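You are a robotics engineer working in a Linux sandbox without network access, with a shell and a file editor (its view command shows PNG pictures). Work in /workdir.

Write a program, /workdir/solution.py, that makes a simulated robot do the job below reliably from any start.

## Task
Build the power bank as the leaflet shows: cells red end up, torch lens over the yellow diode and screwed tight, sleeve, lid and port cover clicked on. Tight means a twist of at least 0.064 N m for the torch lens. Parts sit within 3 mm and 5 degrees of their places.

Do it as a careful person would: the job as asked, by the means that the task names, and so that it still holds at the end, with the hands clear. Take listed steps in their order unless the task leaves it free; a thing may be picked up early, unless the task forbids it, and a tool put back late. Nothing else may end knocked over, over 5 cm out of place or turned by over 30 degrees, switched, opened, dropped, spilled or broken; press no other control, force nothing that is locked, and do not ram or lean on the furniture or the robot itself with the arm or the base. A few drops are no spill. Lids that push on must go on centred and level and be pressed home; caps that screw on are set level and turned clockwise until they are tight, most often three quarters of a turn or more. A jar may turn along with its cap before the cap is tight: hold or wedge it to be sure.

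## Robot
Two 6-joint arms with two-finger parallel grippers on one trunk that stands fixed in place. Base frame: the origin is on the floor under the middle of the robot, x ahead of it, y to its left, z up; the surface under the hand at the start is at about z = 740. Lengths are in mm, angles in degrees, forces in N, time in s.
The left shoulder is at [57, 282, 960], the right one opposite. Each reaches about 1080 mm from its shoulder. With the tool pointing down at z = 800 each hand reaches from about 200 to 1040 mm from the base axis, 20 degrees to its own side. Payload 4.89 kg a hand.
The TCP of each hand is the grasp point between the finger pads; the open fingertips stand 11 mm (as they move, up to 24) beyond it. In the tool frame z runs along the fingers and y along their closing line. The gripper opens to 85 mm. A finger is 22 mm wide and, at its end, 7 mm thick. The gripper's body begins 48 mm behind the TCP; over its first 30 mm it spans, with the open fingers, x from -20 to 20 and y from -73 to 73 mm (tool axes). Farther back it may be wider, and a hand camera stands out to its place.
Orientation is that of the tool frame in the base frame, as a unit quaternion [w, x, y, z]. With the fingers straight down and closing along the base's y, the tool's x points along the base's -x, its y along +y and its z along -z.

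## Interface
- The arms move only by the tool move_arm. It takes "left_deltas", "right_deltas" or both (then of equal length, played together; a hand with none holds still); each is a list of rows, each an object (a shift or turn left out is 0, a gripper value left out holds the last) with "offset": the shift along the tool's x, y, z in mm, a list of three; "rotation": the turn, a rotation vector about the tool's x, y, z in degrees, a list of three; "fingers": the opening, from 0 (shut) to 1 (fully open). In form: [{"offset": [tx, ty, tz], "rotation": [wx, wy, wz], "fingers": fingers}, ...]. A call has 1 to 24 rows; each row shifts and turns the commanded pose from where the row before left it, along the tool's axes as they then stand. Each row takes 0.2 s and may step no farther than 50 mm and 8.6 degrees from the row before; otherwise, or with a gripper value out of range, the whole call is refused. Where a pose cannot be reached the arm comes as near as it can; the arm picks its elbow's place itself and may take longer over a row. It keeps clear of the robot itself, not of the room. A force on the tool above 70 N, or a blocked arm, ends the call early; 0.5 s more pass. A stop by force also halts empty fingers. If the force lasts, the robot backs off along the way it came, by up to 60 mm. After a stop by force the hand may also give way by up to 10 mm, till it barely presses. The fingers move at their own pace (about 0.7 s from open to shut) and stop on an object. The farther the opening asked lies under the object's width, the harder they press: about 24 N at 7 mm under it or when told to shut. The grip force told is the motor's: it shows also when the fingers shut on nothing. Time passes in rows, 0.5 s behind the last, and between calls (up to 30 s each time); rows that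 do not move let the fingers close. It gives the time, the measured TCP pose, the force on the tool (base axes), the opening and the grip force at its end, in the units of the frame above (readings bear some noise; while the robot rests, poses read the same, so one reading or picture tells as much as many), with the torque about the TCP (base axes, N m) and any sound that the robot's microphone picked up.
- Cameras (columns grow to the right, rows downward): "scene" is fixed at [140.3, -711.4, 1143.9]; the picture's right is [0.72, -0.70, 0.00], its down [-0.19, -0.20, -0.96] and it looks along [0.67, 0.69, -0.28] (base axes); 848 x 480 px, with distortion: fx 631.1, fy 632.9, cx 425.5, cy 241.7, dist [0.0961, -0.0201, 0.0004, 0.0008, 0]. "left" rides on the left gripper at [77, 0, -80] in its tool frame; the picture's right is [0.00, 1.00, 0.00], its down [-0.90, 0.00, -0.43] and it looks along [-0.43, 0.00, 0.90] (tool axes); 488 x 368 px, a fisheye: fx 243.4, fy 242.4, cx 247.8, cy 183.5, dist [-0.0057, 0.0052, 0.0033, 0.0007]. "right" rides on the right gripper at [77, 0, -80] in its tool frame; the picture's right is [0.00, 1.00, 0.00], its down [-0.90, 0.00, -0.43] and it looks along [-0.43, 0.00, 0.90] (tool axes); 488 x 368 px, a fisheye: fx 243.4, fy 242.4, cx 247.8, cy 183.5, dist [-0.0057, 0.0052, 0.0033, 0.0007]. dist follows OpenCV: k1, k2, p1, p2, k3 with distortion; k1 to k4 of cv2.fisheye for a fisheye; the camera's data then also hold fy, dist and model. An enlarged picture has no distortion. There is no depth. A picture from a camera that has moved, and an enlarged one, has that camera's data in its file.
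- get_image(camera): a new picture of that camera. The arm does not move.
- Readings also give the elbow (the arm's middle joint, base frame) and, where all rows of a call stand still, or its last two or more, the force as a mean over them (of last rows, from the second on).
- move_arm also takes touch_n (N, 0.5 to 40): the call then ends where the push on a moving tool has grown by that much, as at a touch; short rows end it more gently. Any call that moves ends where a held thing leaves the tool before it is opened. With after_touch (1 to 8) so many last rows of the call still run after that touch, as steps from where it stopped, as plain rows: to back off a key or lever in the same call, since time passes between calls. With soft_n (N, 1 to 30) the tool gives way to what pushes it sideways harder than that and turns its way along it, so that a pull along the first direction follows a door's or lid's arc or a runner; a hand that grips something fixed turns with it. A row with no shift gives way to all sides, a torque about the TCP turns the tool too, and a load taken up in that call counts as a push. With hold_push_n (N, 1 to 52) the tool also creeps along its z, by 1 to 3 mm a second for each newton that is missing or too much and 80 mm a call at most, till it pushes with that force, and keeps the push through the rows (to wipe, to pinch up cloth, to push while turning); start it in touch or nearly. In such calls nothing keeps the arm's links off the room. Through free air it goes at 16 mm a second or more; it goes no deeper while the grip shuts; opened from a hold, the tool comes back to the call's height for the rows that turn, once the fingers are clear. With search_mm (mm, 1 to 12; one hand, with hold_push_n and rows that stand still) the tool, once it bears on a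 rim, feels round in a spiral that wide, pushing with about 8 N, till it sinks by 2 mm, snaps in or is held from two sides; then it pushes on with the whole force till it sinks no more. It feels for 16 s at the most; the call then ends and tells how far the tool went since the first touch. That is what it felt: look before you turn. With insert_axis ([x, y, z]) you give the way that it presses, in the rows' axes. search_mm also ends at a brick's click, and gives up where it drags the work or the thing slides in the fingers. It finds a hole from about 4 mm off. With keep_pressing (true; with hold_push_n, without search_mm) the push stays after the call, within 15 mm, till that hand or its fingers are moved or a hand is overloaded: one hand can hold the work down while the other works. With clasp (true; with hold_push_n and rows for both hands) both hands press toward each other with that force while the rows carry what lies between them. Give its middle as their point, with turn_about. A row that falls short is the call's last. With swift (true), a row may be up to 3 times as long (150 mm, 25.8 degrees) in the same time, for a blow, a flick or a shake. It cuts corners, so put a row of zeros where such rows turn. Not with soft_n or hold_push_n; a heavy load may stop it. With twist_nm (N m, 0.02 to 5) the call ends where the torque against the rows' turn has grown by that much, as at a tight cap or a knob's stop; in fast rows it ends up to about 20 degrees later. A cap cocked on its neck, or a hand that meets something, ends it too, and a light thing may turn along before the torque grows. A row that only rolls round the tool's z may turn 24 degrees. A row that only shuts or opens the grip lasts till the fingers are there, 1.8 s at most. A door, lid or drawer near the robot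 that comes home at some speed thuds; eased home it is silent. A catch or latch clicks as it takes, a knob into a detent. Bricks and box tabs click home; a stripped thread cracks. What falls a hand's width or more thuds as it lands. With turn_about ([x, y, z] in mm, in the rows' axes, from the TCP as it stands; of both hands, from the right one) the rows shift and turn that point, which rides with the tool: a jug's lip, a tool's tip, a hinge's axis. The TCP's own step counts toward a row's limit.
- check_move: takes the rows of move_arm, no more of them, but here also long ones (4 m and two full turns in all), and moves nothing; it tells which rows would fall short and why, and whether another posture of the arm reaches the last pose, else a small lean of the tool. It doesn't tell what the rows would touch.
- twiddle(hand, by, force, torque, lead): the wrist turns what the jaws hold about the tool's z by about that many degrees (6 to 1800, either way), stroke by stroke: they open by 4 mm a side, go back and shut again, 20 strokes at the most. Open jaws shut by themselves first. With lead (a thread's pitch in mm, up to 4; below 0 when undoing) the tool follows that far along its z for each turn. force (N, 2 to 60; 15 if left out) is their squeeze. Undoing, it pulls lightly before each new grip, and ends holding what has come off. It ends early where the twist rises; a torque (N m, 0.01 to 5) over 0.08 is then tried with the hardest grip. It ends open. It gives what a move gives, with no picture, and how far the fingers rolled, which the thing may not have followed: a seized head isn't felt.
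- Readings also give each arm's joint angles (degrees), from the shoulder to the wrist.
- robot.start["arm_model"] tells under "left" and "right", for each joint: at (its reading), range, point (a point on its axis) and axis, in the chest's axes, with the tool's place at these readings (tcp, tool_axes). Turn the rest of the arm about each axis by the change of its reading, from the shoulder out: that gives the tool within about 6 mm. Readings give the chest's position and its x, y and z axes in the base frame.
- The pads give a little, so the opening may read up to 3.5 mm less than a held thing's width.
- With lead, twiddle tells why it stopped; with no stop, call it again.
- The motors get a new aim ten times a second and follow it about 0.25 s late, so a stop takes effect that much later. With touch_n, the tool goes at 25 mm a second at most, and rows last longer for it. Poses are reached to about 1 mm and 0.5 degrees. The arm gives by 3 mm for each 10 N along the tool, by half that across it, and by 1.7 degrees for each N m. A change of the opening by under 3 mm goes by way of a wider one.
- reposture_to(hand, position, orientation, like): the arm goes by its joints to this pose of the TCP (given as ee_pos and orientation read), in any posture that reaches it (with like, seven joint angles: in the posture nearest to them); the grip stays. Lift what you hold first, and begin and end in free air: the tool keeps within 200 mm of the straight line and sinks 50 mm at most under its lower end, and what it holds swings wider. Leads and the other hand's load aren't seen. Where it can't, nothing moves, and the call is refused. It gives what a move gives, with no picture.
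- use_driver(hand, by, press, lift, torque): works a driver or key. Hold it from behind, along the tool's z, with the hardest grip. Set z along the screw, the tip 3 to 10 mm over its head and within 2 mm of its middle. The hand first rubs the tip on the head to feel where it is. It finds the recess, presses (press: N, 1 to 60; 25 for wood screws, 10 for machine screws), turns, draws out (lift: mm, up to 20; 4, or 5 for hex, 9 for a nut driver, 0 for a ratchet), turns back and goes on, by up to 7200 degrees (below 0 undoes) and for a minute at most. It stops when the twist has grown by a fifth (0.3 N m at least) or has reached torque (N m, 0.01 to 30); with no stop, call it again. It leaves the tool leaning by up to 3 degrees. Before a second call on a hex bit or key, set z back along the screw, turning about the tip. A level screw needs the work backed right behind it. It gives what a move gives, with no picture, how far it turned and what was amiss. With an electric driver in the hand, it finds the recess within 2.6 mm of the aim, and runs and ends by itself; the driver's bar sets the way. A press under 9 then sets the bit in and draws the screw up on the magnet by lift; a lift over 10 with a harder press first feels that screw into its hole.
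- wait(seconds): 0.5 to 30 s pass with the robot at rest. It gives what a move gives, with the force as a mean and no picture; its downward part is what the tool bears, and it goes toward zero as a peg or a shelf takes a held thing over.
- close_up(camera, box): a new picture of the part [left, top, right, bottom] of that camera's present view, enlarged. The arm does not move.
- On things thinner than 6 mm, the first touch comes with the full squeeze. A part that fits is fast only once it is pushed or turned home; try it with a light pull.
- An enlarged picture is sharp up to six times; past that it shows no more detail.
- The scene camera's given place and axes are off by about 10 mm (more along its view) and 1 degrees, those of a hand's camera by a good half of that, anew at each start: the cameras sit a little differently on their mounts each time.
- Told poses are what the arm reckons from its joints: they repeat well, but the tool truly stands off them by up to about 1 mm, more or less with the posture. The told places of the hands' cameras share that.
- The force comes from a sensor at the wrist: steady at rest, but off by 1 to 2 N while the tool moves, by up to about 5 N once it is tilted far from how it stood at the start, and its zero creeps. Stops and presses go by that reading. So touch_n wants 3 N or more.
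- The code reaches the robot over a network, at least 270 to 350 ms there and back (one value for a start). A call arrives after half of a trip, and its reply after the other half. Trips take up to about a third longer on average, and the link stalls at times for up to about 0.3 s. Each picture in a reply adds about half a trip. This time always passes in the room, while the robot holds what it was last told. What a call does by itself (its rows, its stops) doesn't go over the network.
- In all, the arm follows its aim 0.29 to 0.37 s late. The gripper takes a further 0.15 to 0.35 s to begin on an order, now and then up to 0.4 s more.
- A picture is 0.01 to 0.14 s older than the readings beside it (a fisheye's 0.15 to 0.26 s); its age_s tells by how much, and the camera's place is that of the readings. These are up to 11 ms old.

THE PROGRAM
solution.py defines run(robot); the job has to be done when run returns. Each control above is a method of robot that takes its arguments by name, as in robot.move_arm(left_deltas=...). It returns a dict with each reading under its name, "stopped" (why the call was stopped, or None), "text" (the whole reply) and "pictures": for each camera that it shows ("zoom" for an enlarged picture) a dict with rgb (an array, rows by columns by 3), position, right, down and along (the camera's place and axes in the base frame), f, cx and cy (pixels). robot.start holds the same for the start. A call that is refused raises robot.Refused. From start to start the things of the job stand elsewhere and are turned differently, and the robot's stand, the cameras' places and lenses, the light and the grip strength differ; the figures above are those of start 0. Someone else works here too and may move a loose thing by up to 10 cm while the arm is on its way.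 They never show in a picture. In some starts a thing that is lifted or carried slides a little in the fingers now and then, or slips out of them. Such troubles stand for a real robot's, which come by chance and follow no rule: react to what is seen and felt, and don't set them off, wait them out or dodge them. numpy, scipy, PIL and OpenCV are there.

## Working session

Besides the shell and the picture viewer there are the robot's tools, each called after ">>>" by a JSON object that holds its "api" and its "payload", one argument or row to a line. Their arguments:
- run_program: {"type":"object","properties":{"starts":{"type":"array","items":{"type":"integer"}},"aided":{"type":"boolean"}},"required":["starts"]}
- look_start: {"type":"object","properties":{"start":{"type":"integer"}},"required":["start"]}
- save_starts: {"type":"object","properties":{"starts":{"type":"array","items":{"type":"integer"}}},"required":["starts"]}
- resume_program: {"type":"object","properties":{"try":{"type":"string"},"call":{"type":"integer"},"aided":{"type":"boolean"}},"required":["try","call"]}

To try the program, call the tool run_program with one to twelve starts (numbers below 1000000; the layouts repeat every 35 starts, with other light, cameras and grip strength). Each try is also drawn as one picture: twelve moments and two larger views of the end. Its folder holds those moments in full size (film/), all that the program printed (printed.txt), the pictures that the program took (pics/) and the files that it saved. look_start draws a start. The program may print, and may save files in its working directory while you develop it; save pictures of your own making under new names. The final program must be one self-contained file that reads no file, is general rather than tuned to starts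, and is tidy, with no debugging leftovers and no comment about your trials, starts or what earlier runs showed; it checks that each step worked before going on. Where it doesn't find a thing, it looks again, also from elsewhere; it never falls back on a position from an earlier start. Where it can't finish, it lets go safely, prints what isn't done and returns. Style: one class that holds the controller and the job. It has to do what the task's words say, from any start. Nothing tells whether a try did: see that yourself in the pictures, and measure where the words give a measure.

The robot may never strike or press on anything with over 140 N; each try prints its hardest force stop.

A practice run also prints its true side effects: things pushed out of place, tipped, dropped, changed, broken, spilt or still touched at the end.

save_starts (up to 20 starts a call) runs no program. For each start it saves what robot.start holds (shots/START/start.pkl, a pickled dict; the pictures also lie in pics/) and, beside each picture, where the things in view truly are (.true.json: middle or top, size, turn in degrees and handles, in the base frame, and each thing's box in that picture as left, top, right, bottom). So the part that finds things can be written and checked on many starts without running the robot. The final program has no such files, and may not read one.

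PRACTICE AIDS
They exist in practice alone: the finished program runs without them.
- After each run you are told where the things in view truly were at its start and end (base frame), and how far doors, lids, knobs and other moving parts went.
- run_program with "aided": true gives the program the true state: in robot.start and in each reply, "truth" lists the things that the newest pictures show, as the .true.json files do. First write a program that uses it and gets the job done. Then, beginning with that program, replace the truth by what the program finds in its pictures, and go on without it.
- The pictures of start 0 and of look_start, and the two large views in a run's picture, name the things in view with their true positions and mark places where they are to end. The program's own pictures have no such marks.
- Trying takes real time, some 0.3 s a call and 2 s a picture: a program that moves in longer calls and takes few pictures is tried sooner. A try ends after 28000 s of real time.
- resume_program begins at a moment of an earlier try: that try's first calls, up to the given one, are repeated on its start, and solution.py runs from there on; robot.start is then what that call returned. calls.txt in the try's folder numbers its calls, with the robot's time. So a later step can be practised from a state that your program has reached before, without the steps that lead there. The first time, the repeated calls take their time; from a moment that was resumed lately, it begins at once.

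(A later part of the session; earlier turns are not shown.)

```bash
cd /workdir; sed -n 1,290p src/f_class.py
```

```text
class PowerBankBuilder:
    """Moves the arms, keeps track of the parts and builds the power bank.

    InterruptedError ends one attempt at a step; RuntimeError ends the job.
    """

    def __init__(self, robot):
        self.robot, self.reading = robot, robot.start
        self.arms = [self.make_arm(name, side) for name, side in (("right", -1), ("left", 1))]
        self.bench = rigid(z=TABLE_HEIGHT + MAT.thickness)
        self.fixtures = posed(self.bench, FLOOR)
        self.parts, self.sounds = [], []
        self.jig = self.stack = self.stack_view = self.last_seen = None
        self.steps_done = 0

    def make_arm(self, name, side):
        picture = self.reading["pictures"][name]
        arm = Record(name=name, side=side, mount=np.eye(4), load=None, tare=np.zeros(3), lens=picture,
                     base=np.add(self.reading["chest position"], self.reading["arm_model"][name]["point"][0]))
        arm.aim = self.tool_pose(arm)
        arm.camera = inv(arm.aim) @ frame(picture["position"], np.array([picture[k] for k in ("right", "down", "along")]).T)
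        arm.home = rigid(*(arm.base + (400, -20 * side, 60))) @ FINGERS_DOWN
        return arm

    # Readings and motion

    def call(self, control, **arguments):
        self.reading = getattr(self.robot, control)(**arguments)
        self.sounds.append(str(self.reading.get("heard", "")))

    def heard(self, sound, since):
        return any(sound in text for text in self.sounds[since:])

    def tool_pose(self, arm):
        w, x, y, z = self.reading[f"{arm.name}_orientation"]
        return frame(self.reading[f"{arm.name}_ee_pos"], Rotation.from_quat([x, y, z, w]).as_matrix())

    def opening(self, arm):
        return self.reading[f"{arm.name}_grip_width"]

    def force(self, arm):
        return self.reading[f"{arm.name}_wrist_force"] - arm.tare

    def twist(self, arm):
        return self.reading[f"{arm.name}_ft_torque"][2]

    def move(self, arm, route, step=45.0, rest=1, **options):
        """Follows a route and rests at its end; tells whether nothing stopped the hand."""
        rows, reached = rows_through(arm.aim, route, step)
        rows += [{"offset": [0, 0, 0]}] * rest
        track = np.array([arm.aim, *reached])
        for first in range(0, len(rows), 24):
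            self.call("move_arm", **{f"{arm.name}_deltas": rows[first:first + 24]}, **options)
            stopped = self.reading["stopped"] or any("out of reach" in key for key in self.reading)
            if stopped:
                break
        actual = self.tool_pose(arm)
        if not stopped:
            arm.aim = track[-1]
            if options or rest < 3 and abs(self.force(arm)[2]) < 3:
                error = np.r_[0.3 * (inv(arm.aim) @ actual)[:3, 3], 0.2 * turn_between(arm.aim, actual)]
                arm.aim = arm.aim @ nudge(error)
        elif "as was asked" in self.reading["text"]:
            row = np.argmin(norm((track[1:, :3, 3] + track[:-1, :3, 3]) / 2 - actual[:3, 3], axis=1))
            way = unit(track[row + 1, :3, 3] - track[row, :3, 3])
            arm.aim = shifted(track[row + 1], way * (way @ (actual[:3, 3] - track[row + 1, :3, 3])))
        else:
            arm.aim = actual
        self.check_load(arm)
        return not stopped

    def grip(self, arm, opening):
        self.call("move_arm", **{f"{arm.name}_deltas": [{"fingers": min(opening / 85, 1.0)}]})

    def check_load(self, arm):
        part = arm.load
        if part and self.opening(arm) < part.width - 3:
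            part.pose, arm.load = self.tool_pose(arm) @ part.hold, None
            self.lose(part, "left the fingers")

    def obstacles(self, without=None):
        held = [arm.load for arm in self.arms] + [without]
        return np.vstack([self.fixtures] + [posed(part.pose, part.kind.solids) for part in self.parts
                                            if not any(part is other for other in held)])

    def moving_solids(self, arm, opening=None):
        openings = [self.opening(arm), opening or self.opening(arm)]
        hand = hand_solids(max(openings), min(openings))
        return np.vstack([hand, posed(arm.load.hold, arm.load.kind.solids)]) if arm.load else hand

    def aloft(self, arm, pose, moving):
        """The pose, raised until the moving solids are at cruising height and clear of everything."""
        obstacles = self.obstacles()
        pose = shifted(pose, UP * max(0, self.bench[2, 3] + CRUISE_HEIGHT - lowest(posed(pose, moving))))
        for _ in range(80):
            if clearance(posed(within_reach(arm, pose), moving), obstacles) > 12:
                break
            pose = shifted(pose, 4 * UP)
        return within_reach(arm, pose)

    def travel(self, arm, pose, opening=None):
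        """Rises, sets the fingers and goes over everything to a pose, or to the nearest free one above it."""
        for other in self.arms:
            if other is not arm and pose is not arm.home and norm(other.aim[:3, 3] - other.home[:3, 3]) > 30:
                self.travel(other, other.home)
        moving = self.moving_solids(arm, opening)
        way_up = column(arm, arm.aim, self.aloft(arm, arm.aim, moving)[2, 3] - arm.aim[2, 3])[-2::-1]
        fingers = [opening] if opening and abs(opening - self.opening(arm)) > 2 else []
        crossing = [self.aloft(arm, passed, moving) for passed in between(arm, way_up[-1], self.aloft(arm, pose, moving))]
        order = np.arange(len(crossing))
        heights = np.array([passed[2, 3] for passed in crossing])
        rises = (heights - 15 * np.maximum(abs(order[:, None] - order) - 1, 0)).max(1) - heights
        ramps = [within_reach(arm, shifted(passed, rise * UP)) for passed, rise in zip(crossing, rises)]
        if not self.move(arm, way_up + fingers + ramps + crossing[-1:]):
            raise InterruptedError(f"the {arm.name} arm was stopped on its way")

    def lower(self, arm, pose, step=5.0, touch=5.0, near=2.0):
        """Feels its way down to a pose; tells whether it came that near before it bore on something."""
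        for _ in range(8):
            if self.move(arm, column(arm, pose, max(arm.aim[2, 3] - pose[2, 3], 0)), step, rest=0, touch_n=touch):
                return True
            touched = self.tool_pose(arm)[2, 3]
            if touched < pose[2, 3] + near:
                return True
            self.move(arm, [shifted(arm.aim, -2.5 * UP)], rest=2)
            if touched - self.tool_pose(arm)[2, 3] < 1.2:
                break
        self.ease(arm, 2)
        return False

    def ease(self, arm, pull=0.0):
        """Takes the push off the tool, or pulls it up by some millimetres."""
        self.move(arm, [shifted(arm.aim, UP * (self.tool_pose(arm)[2, 3] - arm.aim[2, 3] + pull))], step=2, rest=3)

    # Looking

    def look(self, arm, point, radius):
        """A close-up of the room within a radius of a point."""
        tool, lens = self.tool_pose(arm), arm.lens
        ray = carried(inv(tool @ arm.camera), point)
        middle = (lens["cx"], lens["cy"]) + lens["f"] * np.arccos(unit(ray)[2]) * unit(ray[:2])
        size, half = np.array(lens["rgb"].shape[1::-1]), max(lens["f"] * np.arctan(radius / norm(ray)), 32)
        middle = np.clip(middle, half / 2, size - half / 2)
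        box = np.r_[np.maximum(middle - half, 0), np.minimum(middle + half, size)]
        picture = self.robot.close_up(camera=arm.name, box=[int(edge) for edge in box])["pictures"]["zoom"]
        view = make_view(picture, arm.mount, posed(tool, np.vstack([finger_solids(self.opening(arm)), PALM])))
        view.arm, view.tool = arm, tool
        return view

    def visit(self, arm, point, distance, radius, turn=0.0, tilt=-5.0, ahead=20.0):
        """Brings the camera to that distance from a point, which it sees that far ahead of the tool's axis."""
        axes = rigid(yaw=heading(point - arm.base) + turn) @ FINGERS_DOWN @ rigid(pitch=tilt)
        sight = distance * rigid(pitch=-ahead)[:3, 2]
        self.travel(arm, shifted(axes, point - carried(axes, arm.camera[:3, 3] + sight)), 85)
        return self.look(arm, point, radius)

    def nearest_arm(self, point):
        return min(self.arms, key=lambda arm: norm(point - arm.base))

    def ground(self, point):
        x, y, _ = carried(inv(self.bench), point)
        on_mat = MAT.xs[0] < x < MAT.xs[1] and MAT.ys[0] < y < MAT.ys[1]
        return self.bench[2, 3] - (0 if on_mat else MAT.thickness)

    def settle(self, view, kind, model, pose, others):
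        """Fits a loose part; one that is about level on the table, the mat or its strips is put there exactly."""
        small = not kind.period or size_of(kind) < 30
        lean, spin = 0.1 if small else 5, 1 if kind.period else 0.001
        pose = fit_model([view], model, pose, [10, 10, 1, 0.1, 0.1, 10 * spin], others, reaches=(5, 4)).pose
        fit = fit_model([view], model, pose, [10, 10, 2 if small else 6, lean, lean, 10 * spin], others)
        top, ground = carried(fit.pose, kind.height * UP), self.ground(fit.pose[:3, 3])
        level = min([ground, ground + 8] if kind.height < 3 else [ground], key=lambda z: abs(z - fit.pose[2, 3]))
        if abs(level - fit.pose[2, 3]) > (12 if small else 5) or slant(fit.pose[:3, 2]) > 7:
            return fit
        sight = view.camera[:3, 3] - top
        x, y, _ = top + sight * (level + kind.height - top[2]) / sight[2]
        resting = fit_model([view], model, rigid(x, y, level, heading(fit.pose[:3, 0])),
                            [3, 3, 0.1 if small else 0.5, 0.05, 0.05, 3 * spin], others, reaches=(1.5, 1, 0.7))
        return resting if resting.score > fit.score - (0.2 if small else 0.1) else fit

    def detect(self, view, kind, guess, radius, others, count=3):
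        """Loose parts of a kind that a picture shows near the guess, the surest first."""
        fits = [self.settle(view, kind, model, pose, others) for model in kind.looks
                for pose in propose(view, model, guess, radius, np.arange(0, kind.period or 1, 4), count)]
        return sorted((fit for fit in fits if fit.score > GOOD_SCORE), key=merit, reverse=True)

    def measure(self, view, kind, guess, spread, others, radius=6, least=0.4):
        """The pose of a part that is known to be near the guess, or None if the picture does not show it there."""
        spread = np.multiply(spread, [1, 1, 1, 1, 1, 1 if kind.period else 0.001])
        fits = [fit_model([view], model, pose, spread, others, least=least) for model in kind.looks
                for pose in [guess, *propose(view, model, guess, radius, (-4, 0, 4) if kind.period else (0,), 1)]]
        best = max(fits, key=merit)
        return best.pose if best.score > GOOD_SCORE else None

    def find_jig(self):
        arm, kind = self.arms[0], KINDS["jig"]
        for x, y in itertools.product((880, 760, 1000), (-40, 130, -210)):
            guess = rigid(x, y, self.bench[2, 3])
            view = self.visit(arm, guess[:3, 3], 380, 200)
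            for fit in self.detect(view, kind, guess, 160, self.fixtures):
                self.jig = Record(kind=kind, pose=fit.pose, fitted=True)
                self.parts.append(self.jig)
                return
        raise RuntimeError("the jig was not found")

    def calibrate(self, arm):
        """Finds how the camera really sits on the hand from several views of the jig."""
        jig, model = self.jig, self.jig.kind.looks[0]
        sides = ((0, 0, 25), (45, 15, 38), (80, -12, 15), (20, -25, 5), (-45, 15, 38), (-80, -12, 15), (-20, -25, 5))
        views = [self.visit(arm, jig.pose[:3, 3], 210, 90, *side) for side in sides]
        sightings = [(view, self.measure(view, jig.kind, jig.pose, [10, 10, 10, 2, 2, 3], self.fixtures, 30)) for view in views]
        sightings = [(view, pose) for view, pose in sightings if pose is not None]
        if len(sightings) < 4:
            raise RuntimeError(f"the {arm.name} camera does not see the jig")
        corners = np.array([(x, y, 0) for x in (-65, 65) for y in (-33, 33)])
        start = rigid(*jig.pose[:2, 3], self.bench[2, 3], heading(jig.pose[:3, 0]))

        def mismatch(change):
            true = carried(start @ nudge(change[:6]), corners)
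            gaps = [carried(view.camera @ nudge(change[6:]) @ inv(view.camera) @ pose, corners) - true for view, pose in sightings]
            return np.r_[np.ravel(gaps), change / (20, 20, 0.3, 0.01, 0.01, 5, 8, 8, 8, 1, 1, 1)]

        change = least_squares(mismatch, np.zeros(12)).x
        for view in views:
            view.camera = view.camera @ nudge(change[6:])
        fit = fit_model(views, model, start @ nudge(change[:6]), [5, 5, 0.3, 0.05, 0.05, 2], self.fixtures,
                        [5, 5, 5, 1, 1, 1], reaches=(3, 2, 1.5, 1, 1, 0.7, 0.7, 0.7))
        if fit.score < GOOD_SCORE:
            raise RuntimeError(f"the {arm.name} camera could not be calibrated")
        arm.mount = arm.mount @ nudge(change[6:]) @ fit.mount
        self.bench = rigid(*fit.pose[:2, 3], self.bench[2, 3], heading(fit.pose[:3, 0]) % 180 - 90)
        self.stack = jig.pose = self.bench @ rigid(yaw=-90)
        self.fixtures = posed(self.bench, np.vstack([FLOOR, RACKS, FURNITURE]))

    def missing(self, name):
        return sum(step.name == name for step in STEPS) - sum(part.kind.name == name for part in self.parts)

    def forget(self, part):
        self.parts = [other for other in self.parts if other is not part]

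    def add_sightings(self, views):
        """Takes up those of the missing parts that the views show, the large ones first."""
        for kind in sorted((KINDS[name] for name in GRIPS if self.missing(name)), key=size_of, reverse=True):
            others = self.obstacles()
            fits = [fit for view in views
                    for fit in self.detect(view, kind, view.middle, 160, others, 14 if kind.name == "cell" else 3)]
            for fit in sorted(fits, key=merit, reverse=True):
                taken = np.vstack([posed(self.bench, np.vstack([FLOOR, FURNITURE]))] + [posed(p.pose, p.kind.solids) for p in self.parts])
                if self.missing(kind.name) and clearance(posed(fit.pose, kind.solids), taken) > -0.8 * min(kind.height, 6):
                    self.parts.append(Record(kind=kind, pose=fit.pose, fitted=False))

    def survey(self, near=None):
        """Looks over the bench, round by round and each time from other sides, until no part is missing."""
        local = [] if near is None else [[carried(inv(self.bench), near)[:2]]] * 3
        for number, points in enumerate(local + SEARCH_ROUNDS):
            if not any(self.missing(name) for name in GRIPS):
                return
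            views = []
            for x, y in points:
                middle = self.bench @ rigid(x, y)
                arm = self.nearest_arm(middle[:3, 3])
                views.append(self.visit(arm, middle[:3, 3], 330, 165, turn=(0, 50, -50)[number % 3]))
                views[-1].middle = middle
            self.add_sightings(views)

    # Planning

    def easiest(self, arm, tools, solids, obstacles, like, rise, spare):
        """The cost and the pose of that tool pose to which the arm comes down most easily.

        Its last way, so high, has to be straight, with that much stretch to spare.
        """
        ranked, best = [], (np.inf, None)
        for tool in tools:
            joints = posture(arm, tool)
            slack = min(joints.slack, posture(arm, shifted(tool, rise * UP)).slack)
            if slack >= spare and abs(joints.roll) < 160 and joints.height > -60 and slant(-tool[:3, 2]) < 55:
                rolling = abs(joints.roll) + (0 if like is None else abs(joints.roll - posture(arm, like).roll))
                ranked.append((rolling / 60 + max(15 - slack, 0) / 5 + norm(tool[:3, 3] - arm.base) / 100, tool))
        for cost, tool in sorted(ranked, key=lambda entry: entry[0]):
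            if cost < best[0]:
                gap = min(clearance(posed(pose, solids), obstacles, 8) for pose in column(arm, tool, 75))
                cost += 3 * max(3 - gap, 0) + (8 - gap) / 3 if gap > 0.2 else np.inf
                best = (cost, tool) if cost < best[0] else best
        return best

    def way_to_pick(self, arm, part, grasp, poses, like=None, spare=2):
        solids = hand_solids(grasp.opening, grasp.width)
        return self.easiest(arm, [pose @ grasp.tool for pose in poses], solids, self.obstacles(part), like, 20, spare)
```

```bash
cd /workdir; sed -n 290,560p src/f_class.py
```

```text
    def way_to_place(self, arm, part, hold, places, spare=2):
        rise = 5 + max(step.lead for step in STEPS if step.name == part.kind.name)
        return self.easiest(arm, [place @ inv(hold) for place in places], HAND_BODY, self.obstacles(part), arm.aim, rise, spare)

    def plan(self, part, places, fitting):
        """The handiest arm and grasp to bring a part to one of the places, or None."""
        best, poses = Record(cost=np.inf), same_poses(part.kind, part.pose)
        for grasp, arm in itertools.product(grasps(part.kind, fitting), self.arms):
            cost = grasp.cost + 2 * (not self.stack_view or self.stack_view.arm is not arm)
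            if cost + 12 < best.cost and self.way_to_pick(arm, part, grasp, poses, None, 4)[1] is not None:
                place_cost, place = self.way_to_place(arm, part, grasp.hold, places, 6)
                if cost + place_cost + 6 < best.cost:
                    pick_cost, pick = self.way_to_pick(arm, part, grasp, poses, place, 4)
                    if cost + place_cost + pick_cost < best.cost:
                        best = Record(cost=cost + place_cost + pick_cost, part=part, arm=arm, grasp=grasp, pick=pick, place=place)
        return best if best.cost < np.inf else None

    def free_places(self, part):
        """Where a part can be stood on the table with room for the fingers around it."""
        others = np.vstack([posed(other.pose, other.kind.solids) for other in self.parts if other is not part])
        spots = [self.bench @ rigid(x, y, -MAT.thickness) for x, y in PUT_DOWN_SPOTS]
        return [spot @ rigid(yaw=yaw) for spot in spots for yaw in range(0, 360, 30)
                if clearance(posed(spot, post(2 * size_of(part.kind) + 30, 0, 80)), others) > 0]

    # Handling

    def pick(self, plan):
        """Looks at the part once more from above and takes it."""
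        arm, part, grasp = plan.arm, plan.part, plan.grasp
        kind, width = part.kind, grasp.width
        self.travel(arm, plan.pick, grasp.opening)
        view = self.look(arm, carried(part.pose, kind.height / 2 * UP), size_of(kind) + 18)
        fits = self.detect(view, kind, part.pose, 12, self.obstacles(part), 2)
        if not fits:
            self.lose(part, "was not where it had been seen")
        part.pose = nearest(same_poses(kind, fits[0].pose), plan.pick @ inv(grasp.tool))
        _, tool = self.way_to_pick(arm, part, grasp, [part.pose])
        if tool is None:
            raise InterruptedError(f"the {kind.name} needs another grasp")
        if not self.lower(arm, tool):
            self.lose(part, "could not be reached")
        self.grip(arm, 0)
        if abs(self.opening(arm) - width) > 3:
            self.let_go(arm, max(grasp.opening, self.opening(arm) + 8))
            self.lose(part, "was not caught")
        arm.load, part.hold, part.width = part, grasp.hold, width

    def lose(self, part, reason):
        self.forget(part)
        self.last_seen = part.pose[:3, 3]
        raise InterruptedError(f"the {part.kind.name} {reason}")

    def let_go(self, arm, opening):
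        if arm.load:
            arm.load.pose, arm.load = self.tool_pose(arm) @ arm.load.hold, None
        self.move(arm, [opening, *column(arm, arm.aim, 30)[:1]], step=10, rest=0)

    def measure_hold(self, arm):
        """Looks how the part lies in the fingers; tells whether it could be seen."""
        part, tool = arm.load, self.tool_pose(arm)
        guess, others = tool @ part.hold, self.obstacles()
        view = self.look(arm, carried(guess, part.kind.height / 2 * UP), size_of(part.kind) + 12)
        spread = [3, 0.5, 1, 0.5, 3, 1] if size_of(part.kind) > 30 else [3, 0.5, 0.3, 0.3, 0.3, 1]
        pose = self.measure(view, part.kind, guess, spread, others, 10, 0.2)
        if pose is not None:
            part.hold = inv(tool) @ pose
        return pose is not None

    def put_aside(self, arm):
        """Stands the held part on a free place of the table."""
        part = arm.load
        places = self.free_places(part)
        _, tool = self.way_to_place(arm, part, part.hold, places)
        if tool is None:
            raise RuntimeError(f"there is no room to put the {part.kind.name} down")
        place = tool @ part.hold
        self.travel(arm, tool)
        self.measure_hold(arm)
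        tool = place @ inv(part.hold)
        self.lower(arm, shifted(tool, 10 * UP))
        self.lower(arm, shifted(tool, -4 * UP), 1.5, 3, near=30)
        self.let_go(arm, part.width + 14)
        part.pose = place

    def sight_stack(self, step, plan):
        """Measures the part that the next one goes on, with the hand turned as it will be for fitting it."""
        arm, kind, view = plan.arm, step.on, self.stack_view
        guess = self.stack @ rigid(z=LEVELS[kind.name])
        top = carried(guess, kind.height * UP)
        fresh = view and view.arm is arm and norm(turn_between(view.tool, plan.place)) < 45
        for turn in (None, 40, -40):
            if turn:
                view = self.visit(arm, top, 190, 85, turn)
            elif not fresh:
                self.travel(arm, shifted(plan.place, 60 * UP), 85)
                view = self.stack_view = self.look(arm, top, 85)
            pose = self.measure(view, kind, guess, [2, 2, 0.7, 0.3, 0.3, 1], grown(self.obstacles(), -1), 4)
            if pose is not None:
                self.stack = rigid(*pose[:2, 3], self.bench[2, 3], heading(pose[:3, 0]))
                return
        self.stack_view = None
        raise InterruptedError(f"the {kind.name} was not seen in its place")

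    def insert(self, arm, step, place):
        """Slides the held part into its place, feeling around where it catches."""
        part = arm.load
        if not self.measure_hold(arm):
            raise InterruptedError(f"the {step.name} was not seen in the fingers")
        _, tool = self.way_to_place(arm, part, part.hold, [place])
        if tool is None:
            raise InterruptedError(f"the {step.name} lies badly in the fingers")
        tips = lowest(posed(tool, finger_solids(self.opening(arm))))
        tool = shifted(tool, UP * max(place[2, 3] + step.ledge - tips, 0))
        entry = shifted(tool, UP * (step.lead + 3))
        self.move(arm, column(arm, entry, max(arm.aim[2, 3] - entry[2, 3], 0)), step=15, rest=3)
        arm.tare = arm.tare + self.force(arm)
        beyond = 0 if step.falls else 3
        play = 2 + (THREAD_LENGTH if step.name == "torch lens" else 3 if step.clicks else 0)
        for x, y in FEELING:
            if self.lower(arm, shifted(tool, (x, y, -beyond)), 3 if step.lead > 20 else 2, 3, beyond + play):
                return
        raise InterruptedError(f"the {step.name} did not go in")

    def click_home(self, arm, step, since):
        """Presses until the catch takes, giving way sideways, and tries it with a light pull."""
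        for _ in range(20):
            force = self.force(arm)
            if self.heard("snap", since) or force[2] > step.clicks:
                break
            self.move(arm, [shifted(arm.aim, (0.1 * force[0], 0.1 * force[1], -1.5))], rest=3)
        self.ease(arm)
        resting = arm.aim
        self.ease(arm, 3.5)
        holds = self.force(arm)[2] < -3
        self.move(arm, [resting], step=2, rest=2)
        if not holds:
            raise InterruptedError(f"the {step.name} did not click")

    def screw_on(self, arm):
        """Runs the lens down its thread and tightens it to the measured twist."""
        part, rolled = arm.load, 0.0
        part.pose, arm.load = self.tool_pose(arm) @ part.hold, None
        for _ in range(5):
            self.call("twiddle", hand=arm.name, by=500, torque=0.08, lead=THREAD_PITCH, force=8)
            rolled += self.reading["fingers rolled"]
            if self.reading["stopped"]:
                break
        arm.aim = self.tool_pose(arm)
        self.move(arm, [arm.aim @ rigid(yaw=-60 - posture(arm, arm.aim).roll)], rest=6)
        slack = self.twist(arm)
        self.grip(arm, part.width - 5.5)
        twists = []
        for _ in range(30):
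            self.move(arm, [arm.aim @ rigid(yaw=3)], rest=5)
            twists.append(self.twist(arm) - slack)
            if min(twists[-2:]) > LENS_TORQUE:
                return
        self.let_go(arm, 40)
        raise InterruptedError("the torch lens did not get tight")

    def confirm(self, arm, step, part, place):
        """Looks whether the part sits in its place."""
        kind, top = part.kind, carried(self.stack, (place[2, 3] - self.stack[2, 3] + part.kind.height) * UP)
        self.travel(arm, shifted(arm.aim, 35 * UP), 85)
        view = self.stack_view = self.look(arm, top, 85)
        for turn in (40, -40, None):
            pose = self.measure(view, kind, place, [2, 2, 2, 2, 2, 2] if kind.period else [2, 2, 0.5, 0.1, 0.1, 1], grown(self.obstacles(part), -1))
            if pose is not None:
                error = misfit(kind, pose, place)
                part.pose = pose
                if error.beside < 2.7 and error.above < 2.7 and error.turn < 4:
                    part.fitted = True
                    return
            if turn:
                view = self.visit(arm, top, 190, 85, turn)
        if pose is None:
            self.lose(part, "was not seen in its place")
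        raise InterruptedError(f"the {step.name} does not sit right")

    # The job

    def attempt(self, step):
        kind = KINDS[step.name]
        loose = [part for part in self.parts if part.kind is kind and not part.fitted]
        if not loose:
            raise RuntimeError(f"the {step.name} was not found")
        loose.sort(key=lambda part: norm(part.pose[:3, 3] - self.stack[:3, 3]))
        places = same_poses(kind, self.stack @ step.offset)
        plan = next(filter(None, (self.plan(part, places, True) for part in loose)), None)
        if not plan:
            plan = next(filter(None, (self.plan(part, self.free_places(part), False) for part in loose)), None)
            if not plan:
                raise RuntimeError(f"the {step.name} cannot be gripped where it lies")
            self.pick(plan)
            self.put_aside(plan.arm)
            return False
        arm, part = plan.arm, plan.part
        self.sight_stack(step, plan)
        self.pick(plan)
        place = nearest(same_poses(kind, self.stack @ step.offset), plan.place @ part.hold)
        self.travel(arm, place @ inv(part.hold))
        since, self.stack_view = len(self.sounds), None
        self.insert(arm, step, place)
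        if step.clicks:
            self.click_home(arm, step, since)
        if step.name == "torch lens":
            self.screw_on(arm)
        self.let_go(arm, part.width + 12)
        part.pose = place
        self.confirm(arm, step, part, place)
        return True

    def carry_out(self, step):
        for _ in range(ATTEMPTS):
            try:
                for arm in self.arms:
                    if arm.load:
                        self.put_aside(arm)
                self.survey(self.last_seen)
                if self.attempt(step):
                    return
            except InterruptedError as trouble:
                print(f"Trying again: {trouble}.")
        raise RuntimeError(f"the {step.name} could not be fitted")

    def prepare(self):
        for arm in self.arms:
            self.travel(arm, arm.home)
        self.find_jig()
        for arm in self.arms:
            self.calibrate(arm)

    def withdraw(self):
        for arm in self.arms:
            if arm.load:
                self.put_aside(arm)
        for arm in self.arms:
            self.travel(arm, arm.home)

    def build(self):
        try:
            if self.stack is None:
                self.prepare()
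            for step in STEPS[self.steps_done:]:
                self.carry_out(step)
                self.steps_done += 1
            print("The power bank is built.")
        except (RuntimeError, InterruptedError) as trouble:
            print(f"Stopped: {trouble}. Not done: {', '.join(step.name for step in STEPS[self.steps_done:])}.")
        self.withdraw()


def run(robot):
    PowerBankBuilder(robot).build()
```

```bash
cd /workdir; cat dev/wrap.py; cat dev/ed.py; cat dev/resume.txt; cat dev/sv.py; cat dev/lay.py; cat dev/cv.py; cat dev/fv.py; cat dev/tv.py; df -h /workdir; du -sh runs
```

```text
"""dev wrapper: logs calls, views, fits and states"""
import sys,pickle,time,traceback,os,importlib,copy
sys.path.insert(0,'/workdir/dev')
import numpy as np, cv2
import core
from core import *
np.set_printoptions(suppress=True,linewidth=200,precision=2)
def desc(T): return 'None' if T is None else f"{T[:3,3]} yaw {heading(T[:3,0]):.1f} tilt {slant(T[:3,2]):.1f}"
NAMES={'cell':'battery cell','deep holder':'deep cell','shallow holder':'shallow cell','sleeve':'case sleeve','lid':'top lid','jig':'bottom s'}
class Spy:
    def __init__(s,robot,n=0):
        s.r=robot; s.start=robot.start; s.Refused=robot.Refused; s.n=n; s.pics=0; s.log=open('log.txt','w',buffering=1); s.owner=None; s.t0=time.time(); s.truth=None
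    def __getattr__(s,name):
        f=getattr(s.r,name)
        def g(**kw):
            who='>'.join([fr.name for fr in traceback.extract_stack()[:-1] if fr.filename.endswith('core.py') and fr.name not in('call','run','build','carry_out','attempt','move','<listcomp>')][-3:])
            r=f(**kw); s.n+=1
            if name=='close_up':
                z=dict(r['pictures']['zoom']); h=kw['camera']; z['jpg']=cv2.imencode('.png',z.pop('rgb'))[1]; z.update(hand=h,who=who,call=s.n,truth=r.get('truth')); s.truth=r.get('truth')
                b=s.owner; arm=[a for a in b.arms if a.name==h][0]; z.update(tool=b.tool_pose(arm),w=b.opening(arm),mount=arm.mount.copy())
                pickle.dump(z,open('shots.stream','ab')); print(f'{s.n} pic#{s.pics} {h} {who}',file=s.log); s.pics+=1
            else:
                h=kw.get('hand') or ('left' if 'left_deltas' in kw else 'right')
                ex={k:v for k,v in r.items() if not k.startswith(('left_','right_','chest','stopped in')) and 'joints allow' not in k and k not in ('time','stopped','text','pictures','truth')}
                st=r['stopped'] or ''; st='TOUCH' if 'as was asked' in st and 'hand on' not in st else st
                print(f"{s.n} t{r['time']:.0f}/{time.time()-s.t0:.0f} {h[0]} {who} n{len(kw.get(h+'_deltas',[]))} at {r[h+'_ee_pos']} F {r[h+'_wrist_force']} Tz {r[h+'_ft_torque'][2]} w {r[h+'_grip_width']}",st,ex or '',file=s.log)
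            return r
        return g
class Dev(core.PowerBankBuilder):
    def say(s,*a): print('   ',*a,file=s.robot.log)
    def look(s,*a):
        v=super().look(*a); v.n=s.robot.pics-1; v.truth=s.robot.truth; return v
    def true_of(s,view,kind,pose):
        T=getattr(view,'truth',None) or []; T=T if isinstance(T,list) else T.get('things',[])
        c=carried(pose,kind.height/2*UP); T=[t for t in T if NAMES.get(kind.name,kind.name) in t['name']]
        if not T: return ''
        t=min(T,key=lambda t:norm(c-t['centre'])); return f"| mid {c.round(1)} true {t['centre']} {t['yaw']} {t['tilt']}"
    def measure(s,view,kind,guess,spread,others,*a,**k):
        r=super().measure(view,kind,guess,spread,others,*a,**k)
        pickle.dump(('measure',view.n,kind.name,guess,spread,others,a,r),open('fits.stream','ab'))
        s.say('measure',kind.name,desc(r),'' if r is None else f"d {(inv(guess)@r)[:3,3]} {turn_between(guess,r)} sc {LAST.get(id(r),0):.2f}",s.true_of(view,kind,guess if r is None else r)); return r
    def detect(s,view,kind,guess,radius,others,*a):
        r=super().detect(view,kind,guess,radius,others,*a)
        pickle.dump(('detect',view.n,kind.name,guess,radius,others,a,[f.pose for f in r]),open('fits.stream','ab'))
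        if radius<100: s.say('detect',kind.name,[f'{desc(f.pose)} sc {f.score:.2f}' for f in r[:1]],s.true_of(view,kind,r[0].pose if r else guess))
        return r
    def add_sightings(s,views):
        n=len(s.parts); super().add_sightings(views)
        for p in s.parts[n:]: s.say('found',p.kind.name,desc(p.pose))
    def plan(s,part,*a):
        t=time.process_time(); p=super().plan(part,*a)
        s.say('plan',part.kind.name,desc(part.pose),f'{time.process_time()-t:.1f}s',p and f"{p.arm.name} cost {p.cost:.1f} grasp {p.grasp.tool[:3,3]} tilt {slant(-p.grasp.tool[:3,2]):.0f} open {p.grasp.opening} rolls {posture(p.arm,p.pick).roll:.0f} {posture(p.arm,p.place).roll:.0f}"); return p
    def lower(s,arm,pose,*a,**k):
        r=super().lower(arm,pose,*a,**k); t=s.tool_pose(arm); s.say('lowered',r,'off',t[:3,3]-pose[:3,3],turn_between(pose,t),f'slack {posture(arm,pose).slack:.0f}'); return r
    def calibrate(s,arm):
        super().calibrate(arm); s.say('mount',arm.name,arm.mount[:3,3],turn_between(np.eye(4),arm.mount),'bench',desc(s.bench))
    def save(s):
        os.makedirs('states',exist_ok=True); pickle.dump({k:v for k,v in vars(s).items() if k not in('robot',)},open(f'states/{s.robot.n}.pkl','wb'))
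    def carry_out(s,step):
        s.save(); s.say(f'===== STEP {s.steps_done} {step.name} at call {s.robot.n} real {time.time()-s.robot.t0:.0f}'); super().carry_out(step)
    def attempt(s,step):
        s.save(); s.say('attempt at call',s.robot.n)
        try: return super().attempt(step)
        except InterruptedError as e: s.say('TROUBLE',e); raise
LAST={}
_fit=core.fit_model
def fit_logged(*a,**k):
    r=_fit(*a,**k); LAST[id(r.pose)]=r.score; return r
core.fit_model=fit_logged
def make(robot,state=None):
    if state is None:
        spy=Spy(robot); b=Dev(spy)
    else:
        spy=Spy(robot,int(os.path.basename(state)[:-4])); b=Dev.__new__(Dev); vars(b).update(pickle.load(open(state,'rb'))); b.robot=spy
        for p in b.parts: p.kind=KINDS[p.kind.name]
    spy.owner=b; return b,spy
def main(robot):
    state=None
    if 'right' not in (robot.start.get('pictures') or {}): state=open('/workdir/dev/resume.txt').read().strip()
    b,spy=make(robot,state)
    try: b.build()
    except Exception: traceback.print_exc(file=sys.stdout); traceback.print_exc(file=spy.log)
    print('calls',spy.n,'pics',spy.pics,'real s',round(time.time()-spy.t0),'cpu',round(time.process_time()))
def sub(f,*pairs):
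    f='/workdir/src/'+f; s=open(f).read()
    for a,b in zip(pairs[::2],pairs[1::2]):
        assert a in s,(f,a)
        s=s.replace(a,b)
    open(f,'w').write(s)
def redef(f,name,text):
    import re
    f='/workdir/src/'+f; s=open(f).read()
    m=re.search(r'^( *)def '+name+r'\(',s,re.M); ind=m.group(1)
    e=re.compile(r'^\n*'+r' {0,%d}[^ \n)\]]'%len(ind),re.M).search(s,s.index('\n',m.start())+1)
    end=e.start() if e else len(s)
    open(f,'w').write(s[:m.start()]+text.strip('\n')+'\n'+s[end:] if text.strip() else s[:m.start()]+s[end:].lstrip('\n'))
/workdir/runs/025_start0/states/264.pkl
"""offline survey + planner on logged runs: python dev/sv.py 28/22 ..."""
from tv import *
import re
def builder(run):
    d=rundir(run); first=min(glob.glob(d+'/states/*.pkl'),key=lambda f:int(os.path.basename(f)[:-4]))
    b=PowerBankBuilder.__new__(PowerBankBuilder); vars(b).update(pickle.load(open(first,'rb')))
    b.jig.kind=KINDS['jig']; b.parts=[b.jig]; b.fixtures=posed(b.bench,np.vstack([FLOOR,RACKS,FURNITURE])); return b
def truth_of(S):
    T={}
    for z in S:
        t=z['truth'] or []
        for x in (t if isinstance(t,list) else t.get('things',[])): T[(x['name'],tuple(x['centre']))]=x
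    return list(T.values())
NAMES={'cell':'battery cell','deep holder':'deep cell','shallow holder':'shallow cell','sleeve':'case sleeve','lid':'top lid','jig':'bottom s'}
def dry(b):
    for step in STEPS:
        kind=KINDS[step.name]; loose=sorted([p for p in b.parts if p.kind is kind and not p.fitted],key=lambda p:norm(p.pose[:3,3]-b.stack[:3,3]))
        if not loose: print('  none',step.name); continue
        t=time.time(); p=next(filter(None,(b.plan(q,same_poses(kind,b.stack@step.offset),True) for q in loose)),None); part=p.part if p else loose[0]
        if not p:
            p=next(filter(None,(b.plan(q,b.free_places(q),False) for q in loose)),None)
            print('  relay',step.name,part.pose[:3,3],f'{time.time()-t:.1f}s',p and f"{p.arm.name} cost {p.cost:.1f} grasp {p.grasp.tool[:3,3]} z {p.grasp.tool[:3,2]} open {p.grasp.opening}")
            if p:
                part=p.part; part.pose=p.place@inv(p.grasp.tool)
                if not b.plan(part,same_poses(kind,b.stack@step.offset),True): print('  STILL NONE')
        elif p.cost>36: print('  costly',step.name,f"{p.arm.name} cost {p.cost:.1f} grasp {p.grasp.tool[:3,3]} z {p.grasp.tool[:3,2]} open {p.grasp.opening}")
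        part.pose=b.stack@step.offset; part.fitted=True
if __name__=='__main__':
  for run in sys.argv[1:]:
    b=builder(run); S=[z for z in load(run) if 'survey' in z['who']][:8]; V=[view_of(z) for z in S]; T=truth_of(S)
    for v,(x,y) in zip(V,SEARCH_ROUNDS[0]): v.middle=b.bench@rigid(x,y)
    t=time.time(); b.add_sightings(V); print('==',run,f'{time.time()-t:.0f}s','missing',[n for n in GRIPS if b.missing(n)])
    for p in b.parts[1:]:
        c=carried(p.pose,p.kind.height/2*UP); m=[x for x in T if NAMES.get(p.kind.name,p.kind.name) in x['name']]
        e=min([norm((c-x['centre'])[:2]) for x in m],default=None)
        if e is None or e>2: print('  ',p.kind.name,desc(p.pose),'err',e)
    dry(b)
"""planner on all layouts from truth"""
from sv import *
import json
def layout(s):
    T={}
    for c in ['scene','left','right']:
        for t in json.load(open(f'/workdir/shots/{s}/pics/000_{c}.true.json'))['things']: T[(t['name'],tuple(t['centre']))]=t
    off=np.array([k[1] for k in T if k[0]=='minus plate'][0][:2])-[760,-200]
    b=PowerBankBuilder(Record(start=pickle.load(open(f'/workdir/shots/{s}/start.pkl','rb'))))
    b.bench=rigid(865+off[0],-45+off[1],748); b.stack=b.bench@rigid(yaw=-90); b.fixtures=posed(b.bench,np.vstack([FLOOR,RACKS,FURNITURE])); b.parts=[Record(kind=KINDS['jig'],pose=b.stack,fitted=True)]
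    for name in GRIPS:
        k=KINDS[name]; m=[t for t in T.values() if NAMES.get(name,name) in t['name']]
        for t in m:
            z={'minus plate':756,'plus plate':756,'circuit board':756}.get(name,t['centre'][2]-(10 if name=='shallow holder' else k.height/2))
            b.parts.append(Record(kind=k,pose=rigid(*t['centre'][:2],z+(2 if t['tilt']>2 else 0),t['yaw']),fitted=False))
        if not m:
            p={'lid':(915,100,-90),'torch lens':(925,-300,0),'port cover':(925,-365,0)}.get(name)
            if p: b.parts.append(Record(kind=k,pose=rigid(p[0]+off[0],p[1]+off[1],748,p[2]),fitted=False))
    return b
if __name__=='__main__':
    for s in map(int,sys.argv[1:]):
        print('==',s); dry(layout(s))
"""crops around world points: python dev/cv.py cols size  run:x,y,z:radius:picfrom-picto:max ..."""
from tv import *
ims=[]
for a in sys.argv[3:]:
    run,p,rad,rng,mx=a.split(':'); p=np.array(p.split(','),float); S=load(run); lo,hi=map(int,rng.split('-')); c=[]
    for n in range(lo,min(hi+1,len(S))):
        v=view_of(S[n]); u=pixels(v,p); d=norm(p-v.camera[:3,3]); h=float(rad)*v.f/d; sh=S[n]['rgb'].shape
        if .6*h<u[0]<sh[1]-.6*h and .6*h<u[1]<sh[0]-.6*h and not hidden(p[None],v.camera[:3,3],v.blockers)[0]:
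            c.append(label(cv2.getRectSubPix(np.ascontiguousarray(S[n]['rgb'][...,::-1]),(int(2*h),int(2*h)),(float(u[0]),float(u[1]))),f'{run} {n} d{d:.0f}',int(sys.argv[2])))
        if len(c)==int(mx): break
    ims+=c
grid(ims,int(sys.argv[1]))
"""python dev/fv.py RUN cols size filter... : draws fits (filter: kind substring or pic numbers)"""
from tv import *
S=load(sys.argv[1]); cols,sz=int(sys.argv[2]),int(sys.argv[3]); ims=[]
B=PowerBankBuilder.__new__(PowerBankBuilder)
for op,n,name,guess,sp,others,a,r in fits(sys.argv[1]):
    if op=='detect' and sp>100 and 'all' not in sys.argv: continue
    names=[x for x in sys.argv[4:] if not x[0].isdigit() and x!='all']; nums=[x for x in sys.argv[4:] if x[0].isdigit()]
    if names and not any(x in name for x in names): continue
    if nums and not any(int(x.split('-')[0])<=n<=int(x.split('-')[-1]) for x in nums): continue
    pose=(r[0] if r else None) if op=='detect' else r
    v=view_of(S[n]); m=KINDS[name].looks[0]
    f=fit_model([v],m,guess if pose is None else pose,[1,1,.5,.2,.2,.5] if pose is None else [.01]*6,others)
    ims.append(label(draw(v,m,f.pose,S[n]['rgb'],others),f"{n} {name} {'NONE' if pose is None else ''} {f.score:.2f} v{f.visible:.2f}",sz))
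grid(ims,cols)
import sys,pickle,time,glob,os
sys.path.insert(0,'/workdir'); sys.path.insert(0,'/workdir/dev')
from ef import grid
import core
from core import *
np.set_printoptions(suppress=True,linewidth=200,precision=2)
NONE=slab(1,1,0,1)
def desc(T):
    return f"{T[:3,3]} yaw {heading(T[:3,0]):.1f} tilt {slant(T[:3,2]):.1f}"
def draw(view,model,pose,rgb,others=NONE,k=1):
    seen=find_edges(view,model,pose,.7,others); im=cv2.resize(np.ascontiguousarray(rgb[...,::-1]),None,fx=k,fy=k)
    ok=seen.found&(abs(seen.offsets)<0.3+0.6*seen.pixel)
    for u,v,o in zip(pixels(view,seen.points),seen.visible,ok):
        if abs(u).max()<5000: cv2.circle(im,tuple(int(a) for a in ((u+.5)*k-.5)*16),20,(255,255,0) if o else (255,0,255) if v else (128,128,128),-1,cv2.LINE_AA,4)
    return im
def M(e,h=0): return Record(edges=e,solids=NONE-np.r_[0,0,999,[0]*13],height=h,play=.3)
def dims(V,model,x,pose,free,others=NONE,dof=(0,1,5),solids=None):
    x=np.array(x,float); mk=lambda y:(M(model(*y)) if solids is None else Record(edges=model(*y),solids=solids,play=.3))
    for it in range(6):
        J=[];R=[]
        for v in V:
            s=find_edges(v,mk(x),pose,1.5 if it<2 else .8,others); cols=[]
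            if not s.found.any(): continue
            for k in free:
                y=x.copy(); y[k]+=1e-3; s2=facing_edges(v,mk(y),pose); cols.append((((s2.points-s.points)*s.normals).sum(1)/1e-3)[s.found])
            J.append(np.c_[np.array(cols).T.reshape(s.found.sum(),-1),edge_slopes(s,pose)[:,dof]]); R.append(s.offsets[s.found])
        J=np.vstack(J);R=np.concatenate(R); d=robust_step(J,R,.3,np.ones(J.shape[1])*5,np.zeros(J.shape[1])); x[list(free)]+=d[:len(free)]; c=np.zeros(6); c[list(dof)]=d[len(free):]; pose=pose@nudge(c)
    print(x,desc(pose),'med',np.median(abs(R)).round(3),len(R)); return x,pose
def rundir(n):
    a=str(n).split('/'); return glob.glob(f'/workdir/runs/{int(a[0]):03d}_start'+(a[1] if a[1:] else '*'))[0]
def load(n):
    S=[]
    with open(rundir(n)+'/shots.stream','rb') as f:
        while True:
            try: z=pickle.load(f)
            except EOFError: return S
            z['rgb']=cv2.imdecode(z.pop('jpg'),cv2.IMREAD_COLOR); S.append(z)
def view_of(z,mount=None):
    return make_view(z,z['mount'] if mount is None else mount,posed(z['tool'],np.vstack([finger_solids(z['w']),PALM])))
def label(im,t,sz=None):
    im=np.ascontiguousarray(im)
    if sz: k=sz/max(im.shape[:2]); im=cv2.resize(im,None,fx=k,fy=k,interpolation=cv2.INTER_AREA)
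    cv2.putText(im,t,(3,14),0,.5,(0,255,255),1); return im
def fits(n):
    F=[]
    with open(rundir(n)+'/fits.stream','rb') as f:
        while True:
            try: F.append(pickle.load(f))
            except EOFError: return F
if __name__=='__main__':
    S=load(sys.argv[1]); cols,sz=int(sys.argv[2]),int(sys.argv[3]); idx=[]
    for a in sys.argv[4:]:
        idx+=list(range(int(a.split('-')[0]),min(len(S),int(a.split('-')[-1])+1))) if a[0].isdigit() else [i for i,z in enumerate(S) if a in z['who']]
    grid([label(S[i]['rgb'][...,::-1],f"{i} {S[i]['hand'][0]} {S[i]['who'][-28:]}",sz) for i in idx],cols)
Filesystem      Size  Used Avail Use% Mounted on
/dev/vda        252G  4.0G   78G   5% /
2.4G	runs
```

View /workdir/start0/pics/000_scene.png

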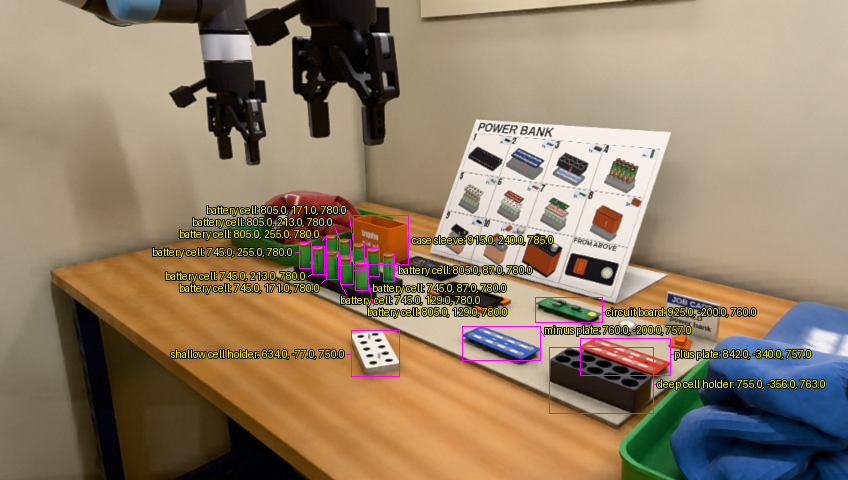

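```bash
cd /workdir; grep -n "STEP 19" -A 45 runs/029_start22/log.txt | cut -c1-220; ls runs/029_start22/states | sort -n | tr '\n' ' '
```

```text
33.pkl 51.pkl 65.pkl 75.pkl 88.pkl 102.pkl 113.pkl 124.pkl 135.pkl 146.pkl 157.pkl 168.pkl 179.pkl 190.pkl 201.pkl 214.pkl 228.pkl 239.pkl 257.pkl 278.pkl 301.pkl 319.pkl 337.pkl 355.pkl 373.pkl 391.pkl 409.pkl 427.pkl 
```

```bash
cd /workdir; grep -n "STEP 18" -A 50 runs/029_start22/log.txt | cut -c1-250; grep -n "STEP" runs/029_start22/log.txt | tail -5
```

```text
507:    ===== STEP 18 port cover at call 301 real 943
508-    attempt at call 301
509-    plan port cover [ 925.83 -315.46  747.98] yaw 0.3 tilt 0.0 0.0s right cost 25.1 grasp [-3.38  0.   29.79] tilt 8 open 28 rolls 2 -22
510-302 t845/947 r sight_stack>travel n19 at [861.5, 30.0, 931.8] F [0.0, -0.8, 1.2] Tz 0.04 w 84.8  
511-303 pic#85 right sight_stack>look
512-    measure lid [865.68   5.05 826.92] yaw -90.3 tilt 0.1 d [-1.    0.43 -0.58] [-0.02  0.08 -0.31] sc 0.99 
513-304 t850/952 r pick>travel n14 at [922.6, -314.9, 855.6] F [0.0, -0.8, 0.9] Tz 0.02 w 28.1  
514-305 pic#86 right pick>look
515-    detect port cover ['[ 925.2  -315.7   747.98] yaw 0.1 tilt 0.0 sc 1.00'] 
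516-306 t855/956 r pick>lower n17 at [922.5, -315.6, 777.3] F [0.1, -0.6, 1.0] Tz 0.04 w 28.1  
517-    lowered True off [ 0.68  0.1  -0.48] [-0.34 -0.15 -0.02] slack 91
518-307 t857/958 r pick>grip n1 at [922.5, -315.5, 777.4] F [0.1, -0.8, 0.9] Tz 0.03 w 12.1  
519-308 t861/963 r travel n16 at [861.2, 31.8, 882.7] F [0.2, -0.5, 1.0] Tz 0.02 w 12.1  
520-309 pic#87 right insert>measure_hold>look
521-    measure port cover [864.92  30.99 852.98] yaw 0.6 tilt 0.1 d [ 0.32 -0.87  0.07] [0.03 0.02 0.43] sc 0.92 
522-310 t864/966 r insert n5 at [861.6, 32.8, 877.4] F [-0.1, -0.6, 0.7] Tz 0.03 w 12.1  
523-311 t866/970 r insert>lower n6 at [862.4, 31.8, 869.6] F [0.8, -3.4, 0.4] Tz 0.04 w 12.1 TOUCH {'heard': 'snap'}
524-    lowered True off [ 0.28 -0.38  1.38] [-0.23 -0.01 -0.38] slack 23
525-312 t868/975 r click_home>ease n4 at [862.2, 31.7, 869.6] F [1.7, -2.9, -0.3] Tz 0.06 w 12.1  
526-313 t870/980 r click_home>ease n5 at [861.3, 32.3, 873.4] F [0.3, -0.7, 0.5] Tz 0.03 w 12.1  {'heard': 'pop'}
527-314 t872/985 r click_home n4 at [861.1, 32.2, 870.6] F [0.9, -1.6, 1.4] Tz 0.05 w 12.1  
528-    TROUBLE the port cover did not click
529-315 t876/991 r put_aside>travel n15 at [560.8, -255.3, 859.9] F [0.2, -0.6, 0.8] Tz 0.04 w 12.1  
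530-316 pic#88 right put_aside>measure_hold>look
531-    measure port cover [ 564.37 -255.56  830.15] yaw -0.7 tilt 0.1 d [-0.14  0.62 -0.03] [ 0.   -0.01 -0.63] sc 0.77 
532-317 t881/1000 r put_aside>lower n17 at [561.3, -255.7, 779.8] F [0.1, -0.9, 0.9] Tz 0.05 w 12.1  
533-    lowered True off [0.02 0.1  0.05] [-0.01 -0.01  0.13] slack 436
534-318 t884/1003 r put_aside>lower n11 at [561.5, -255.7, 769.4] F [0.1, -1.1, 1.1] Tz 0.05 w 12.1 TOUCH 
535-    lowered True off [0.22 0.1  3.65] [-0.01 -0.01  0.13] slack 438
536-319 t886/1006 r put_aside>let_go n4 at [561.1, -255.8, 799.3] F [0.1, -1.0, -0.3] Tz 0.02 w 25.9  
537-    attempt at call 319
538-    plan port cover [ 564.84 -256.06  740.  ] yaw 0.0 tilt 0.0 0.0s right cost 22.4 grasp [-3.38  0.   29.79] tilt 8 open 28 rolls -4 -22
539-320 t892/1010 r sight_stack>travel n18 at [862.5, 31.5, 930.6] F [0.5, -0.8, 0.6] Tz 0.03 w 85.1  
540-321 pic#89 right sight_stack>look
541-    measure lid [864.89   4.91 826.91] yaw -90.5 tilt 0.1 d [ 0.14 -0.79 -0.59] [-0.04  0.1  -0.15] sc 0.98 
542-322 t898/1017 r pick>travel n16 at [561.1, -255.6, 854.3] F [0.2, -0.6, 0.9] Tz 0.03 w 28.4  
543-323 pic#90 right pick>look
544-    detect port cover ['[ 564.28 -255.9   739.98] yaw 0.7 tilt 0.0 sc 1.00'] 
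545-324 t904/1024 r pick>lower n21 at [561.1, -255.5, 769.3] F [0.3, -0.8, 1.4] Tz 0.04 w 28.4  
546-    lowered True off [ 0.2   0.44 -0.47] [0.07 0.43 0.27] slack 438
547-325 t906/1026 r pick>grip n1 at [561.2, -255.5, 769.5] F [0.0, -0.8, 0.9] Tz 0.05 w 12.1  
548-326 t911/1034 r travel n18 at [860.8, 31.7, 883.6] F [-0.3, -1.1, 0.9] Tz 0.04 w 12.1  
549-327 pic#91 right insert>measure_hold>look
550-    measure port cover [864.27  31.25 853.85] yaw -0.1 tilt 0.2 d [ 0.02 -0.5   0.03] [0.   0.01 0.44] sc 0.85 
551-328 t913/1038 r insert n5 at [861.0, 32.3, 877.9] F [0.0, -1.2, 0.8] Tz 0.04 w 12.1  
552-329 t916/1044 r insert>lower n6 at [861.1, 31.5, 869.7] F [1.1, -2.0, 1.2] Tz 0.04 w 12.1 TOUCH {'heard': 'snap'}
553-    lowered True off [-0.61 -0.16  1.44] [-0.2  -0.14 -0.32] slack 24
554-330 t918/1050 r click_home>ease n4 at [861.1, 31.6, 869.7] F [0.8, -2.5, 0.1] Tz 0.06 w 12.1  
555-331 t920/1056 r click_home>ease n5 at [861.1, 31.8, 873.5] F [0.3, -0.9, 0.1] Tz 0.04 w 12.1  {'heard': 'pop'}
556-332 t921/1061 r click_home n4 at [861.1, 31.8, 870.5] F [0.3, -0.8, 2.2] Tz 0.02 w 12.1  
557-    TROUBLE the port cover did not click
398:    ===== STEP 14 circuit board at call 228 real 541
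418:    ===== STEP 15 sleeve at call 239 real 566
445:    ===== STEP 16 lid at call 257 real 614
475:    ===== STEP 17 torch lens at call 278 real 684
507:    ===== STEP 18 port cover at call 301 real 943
```

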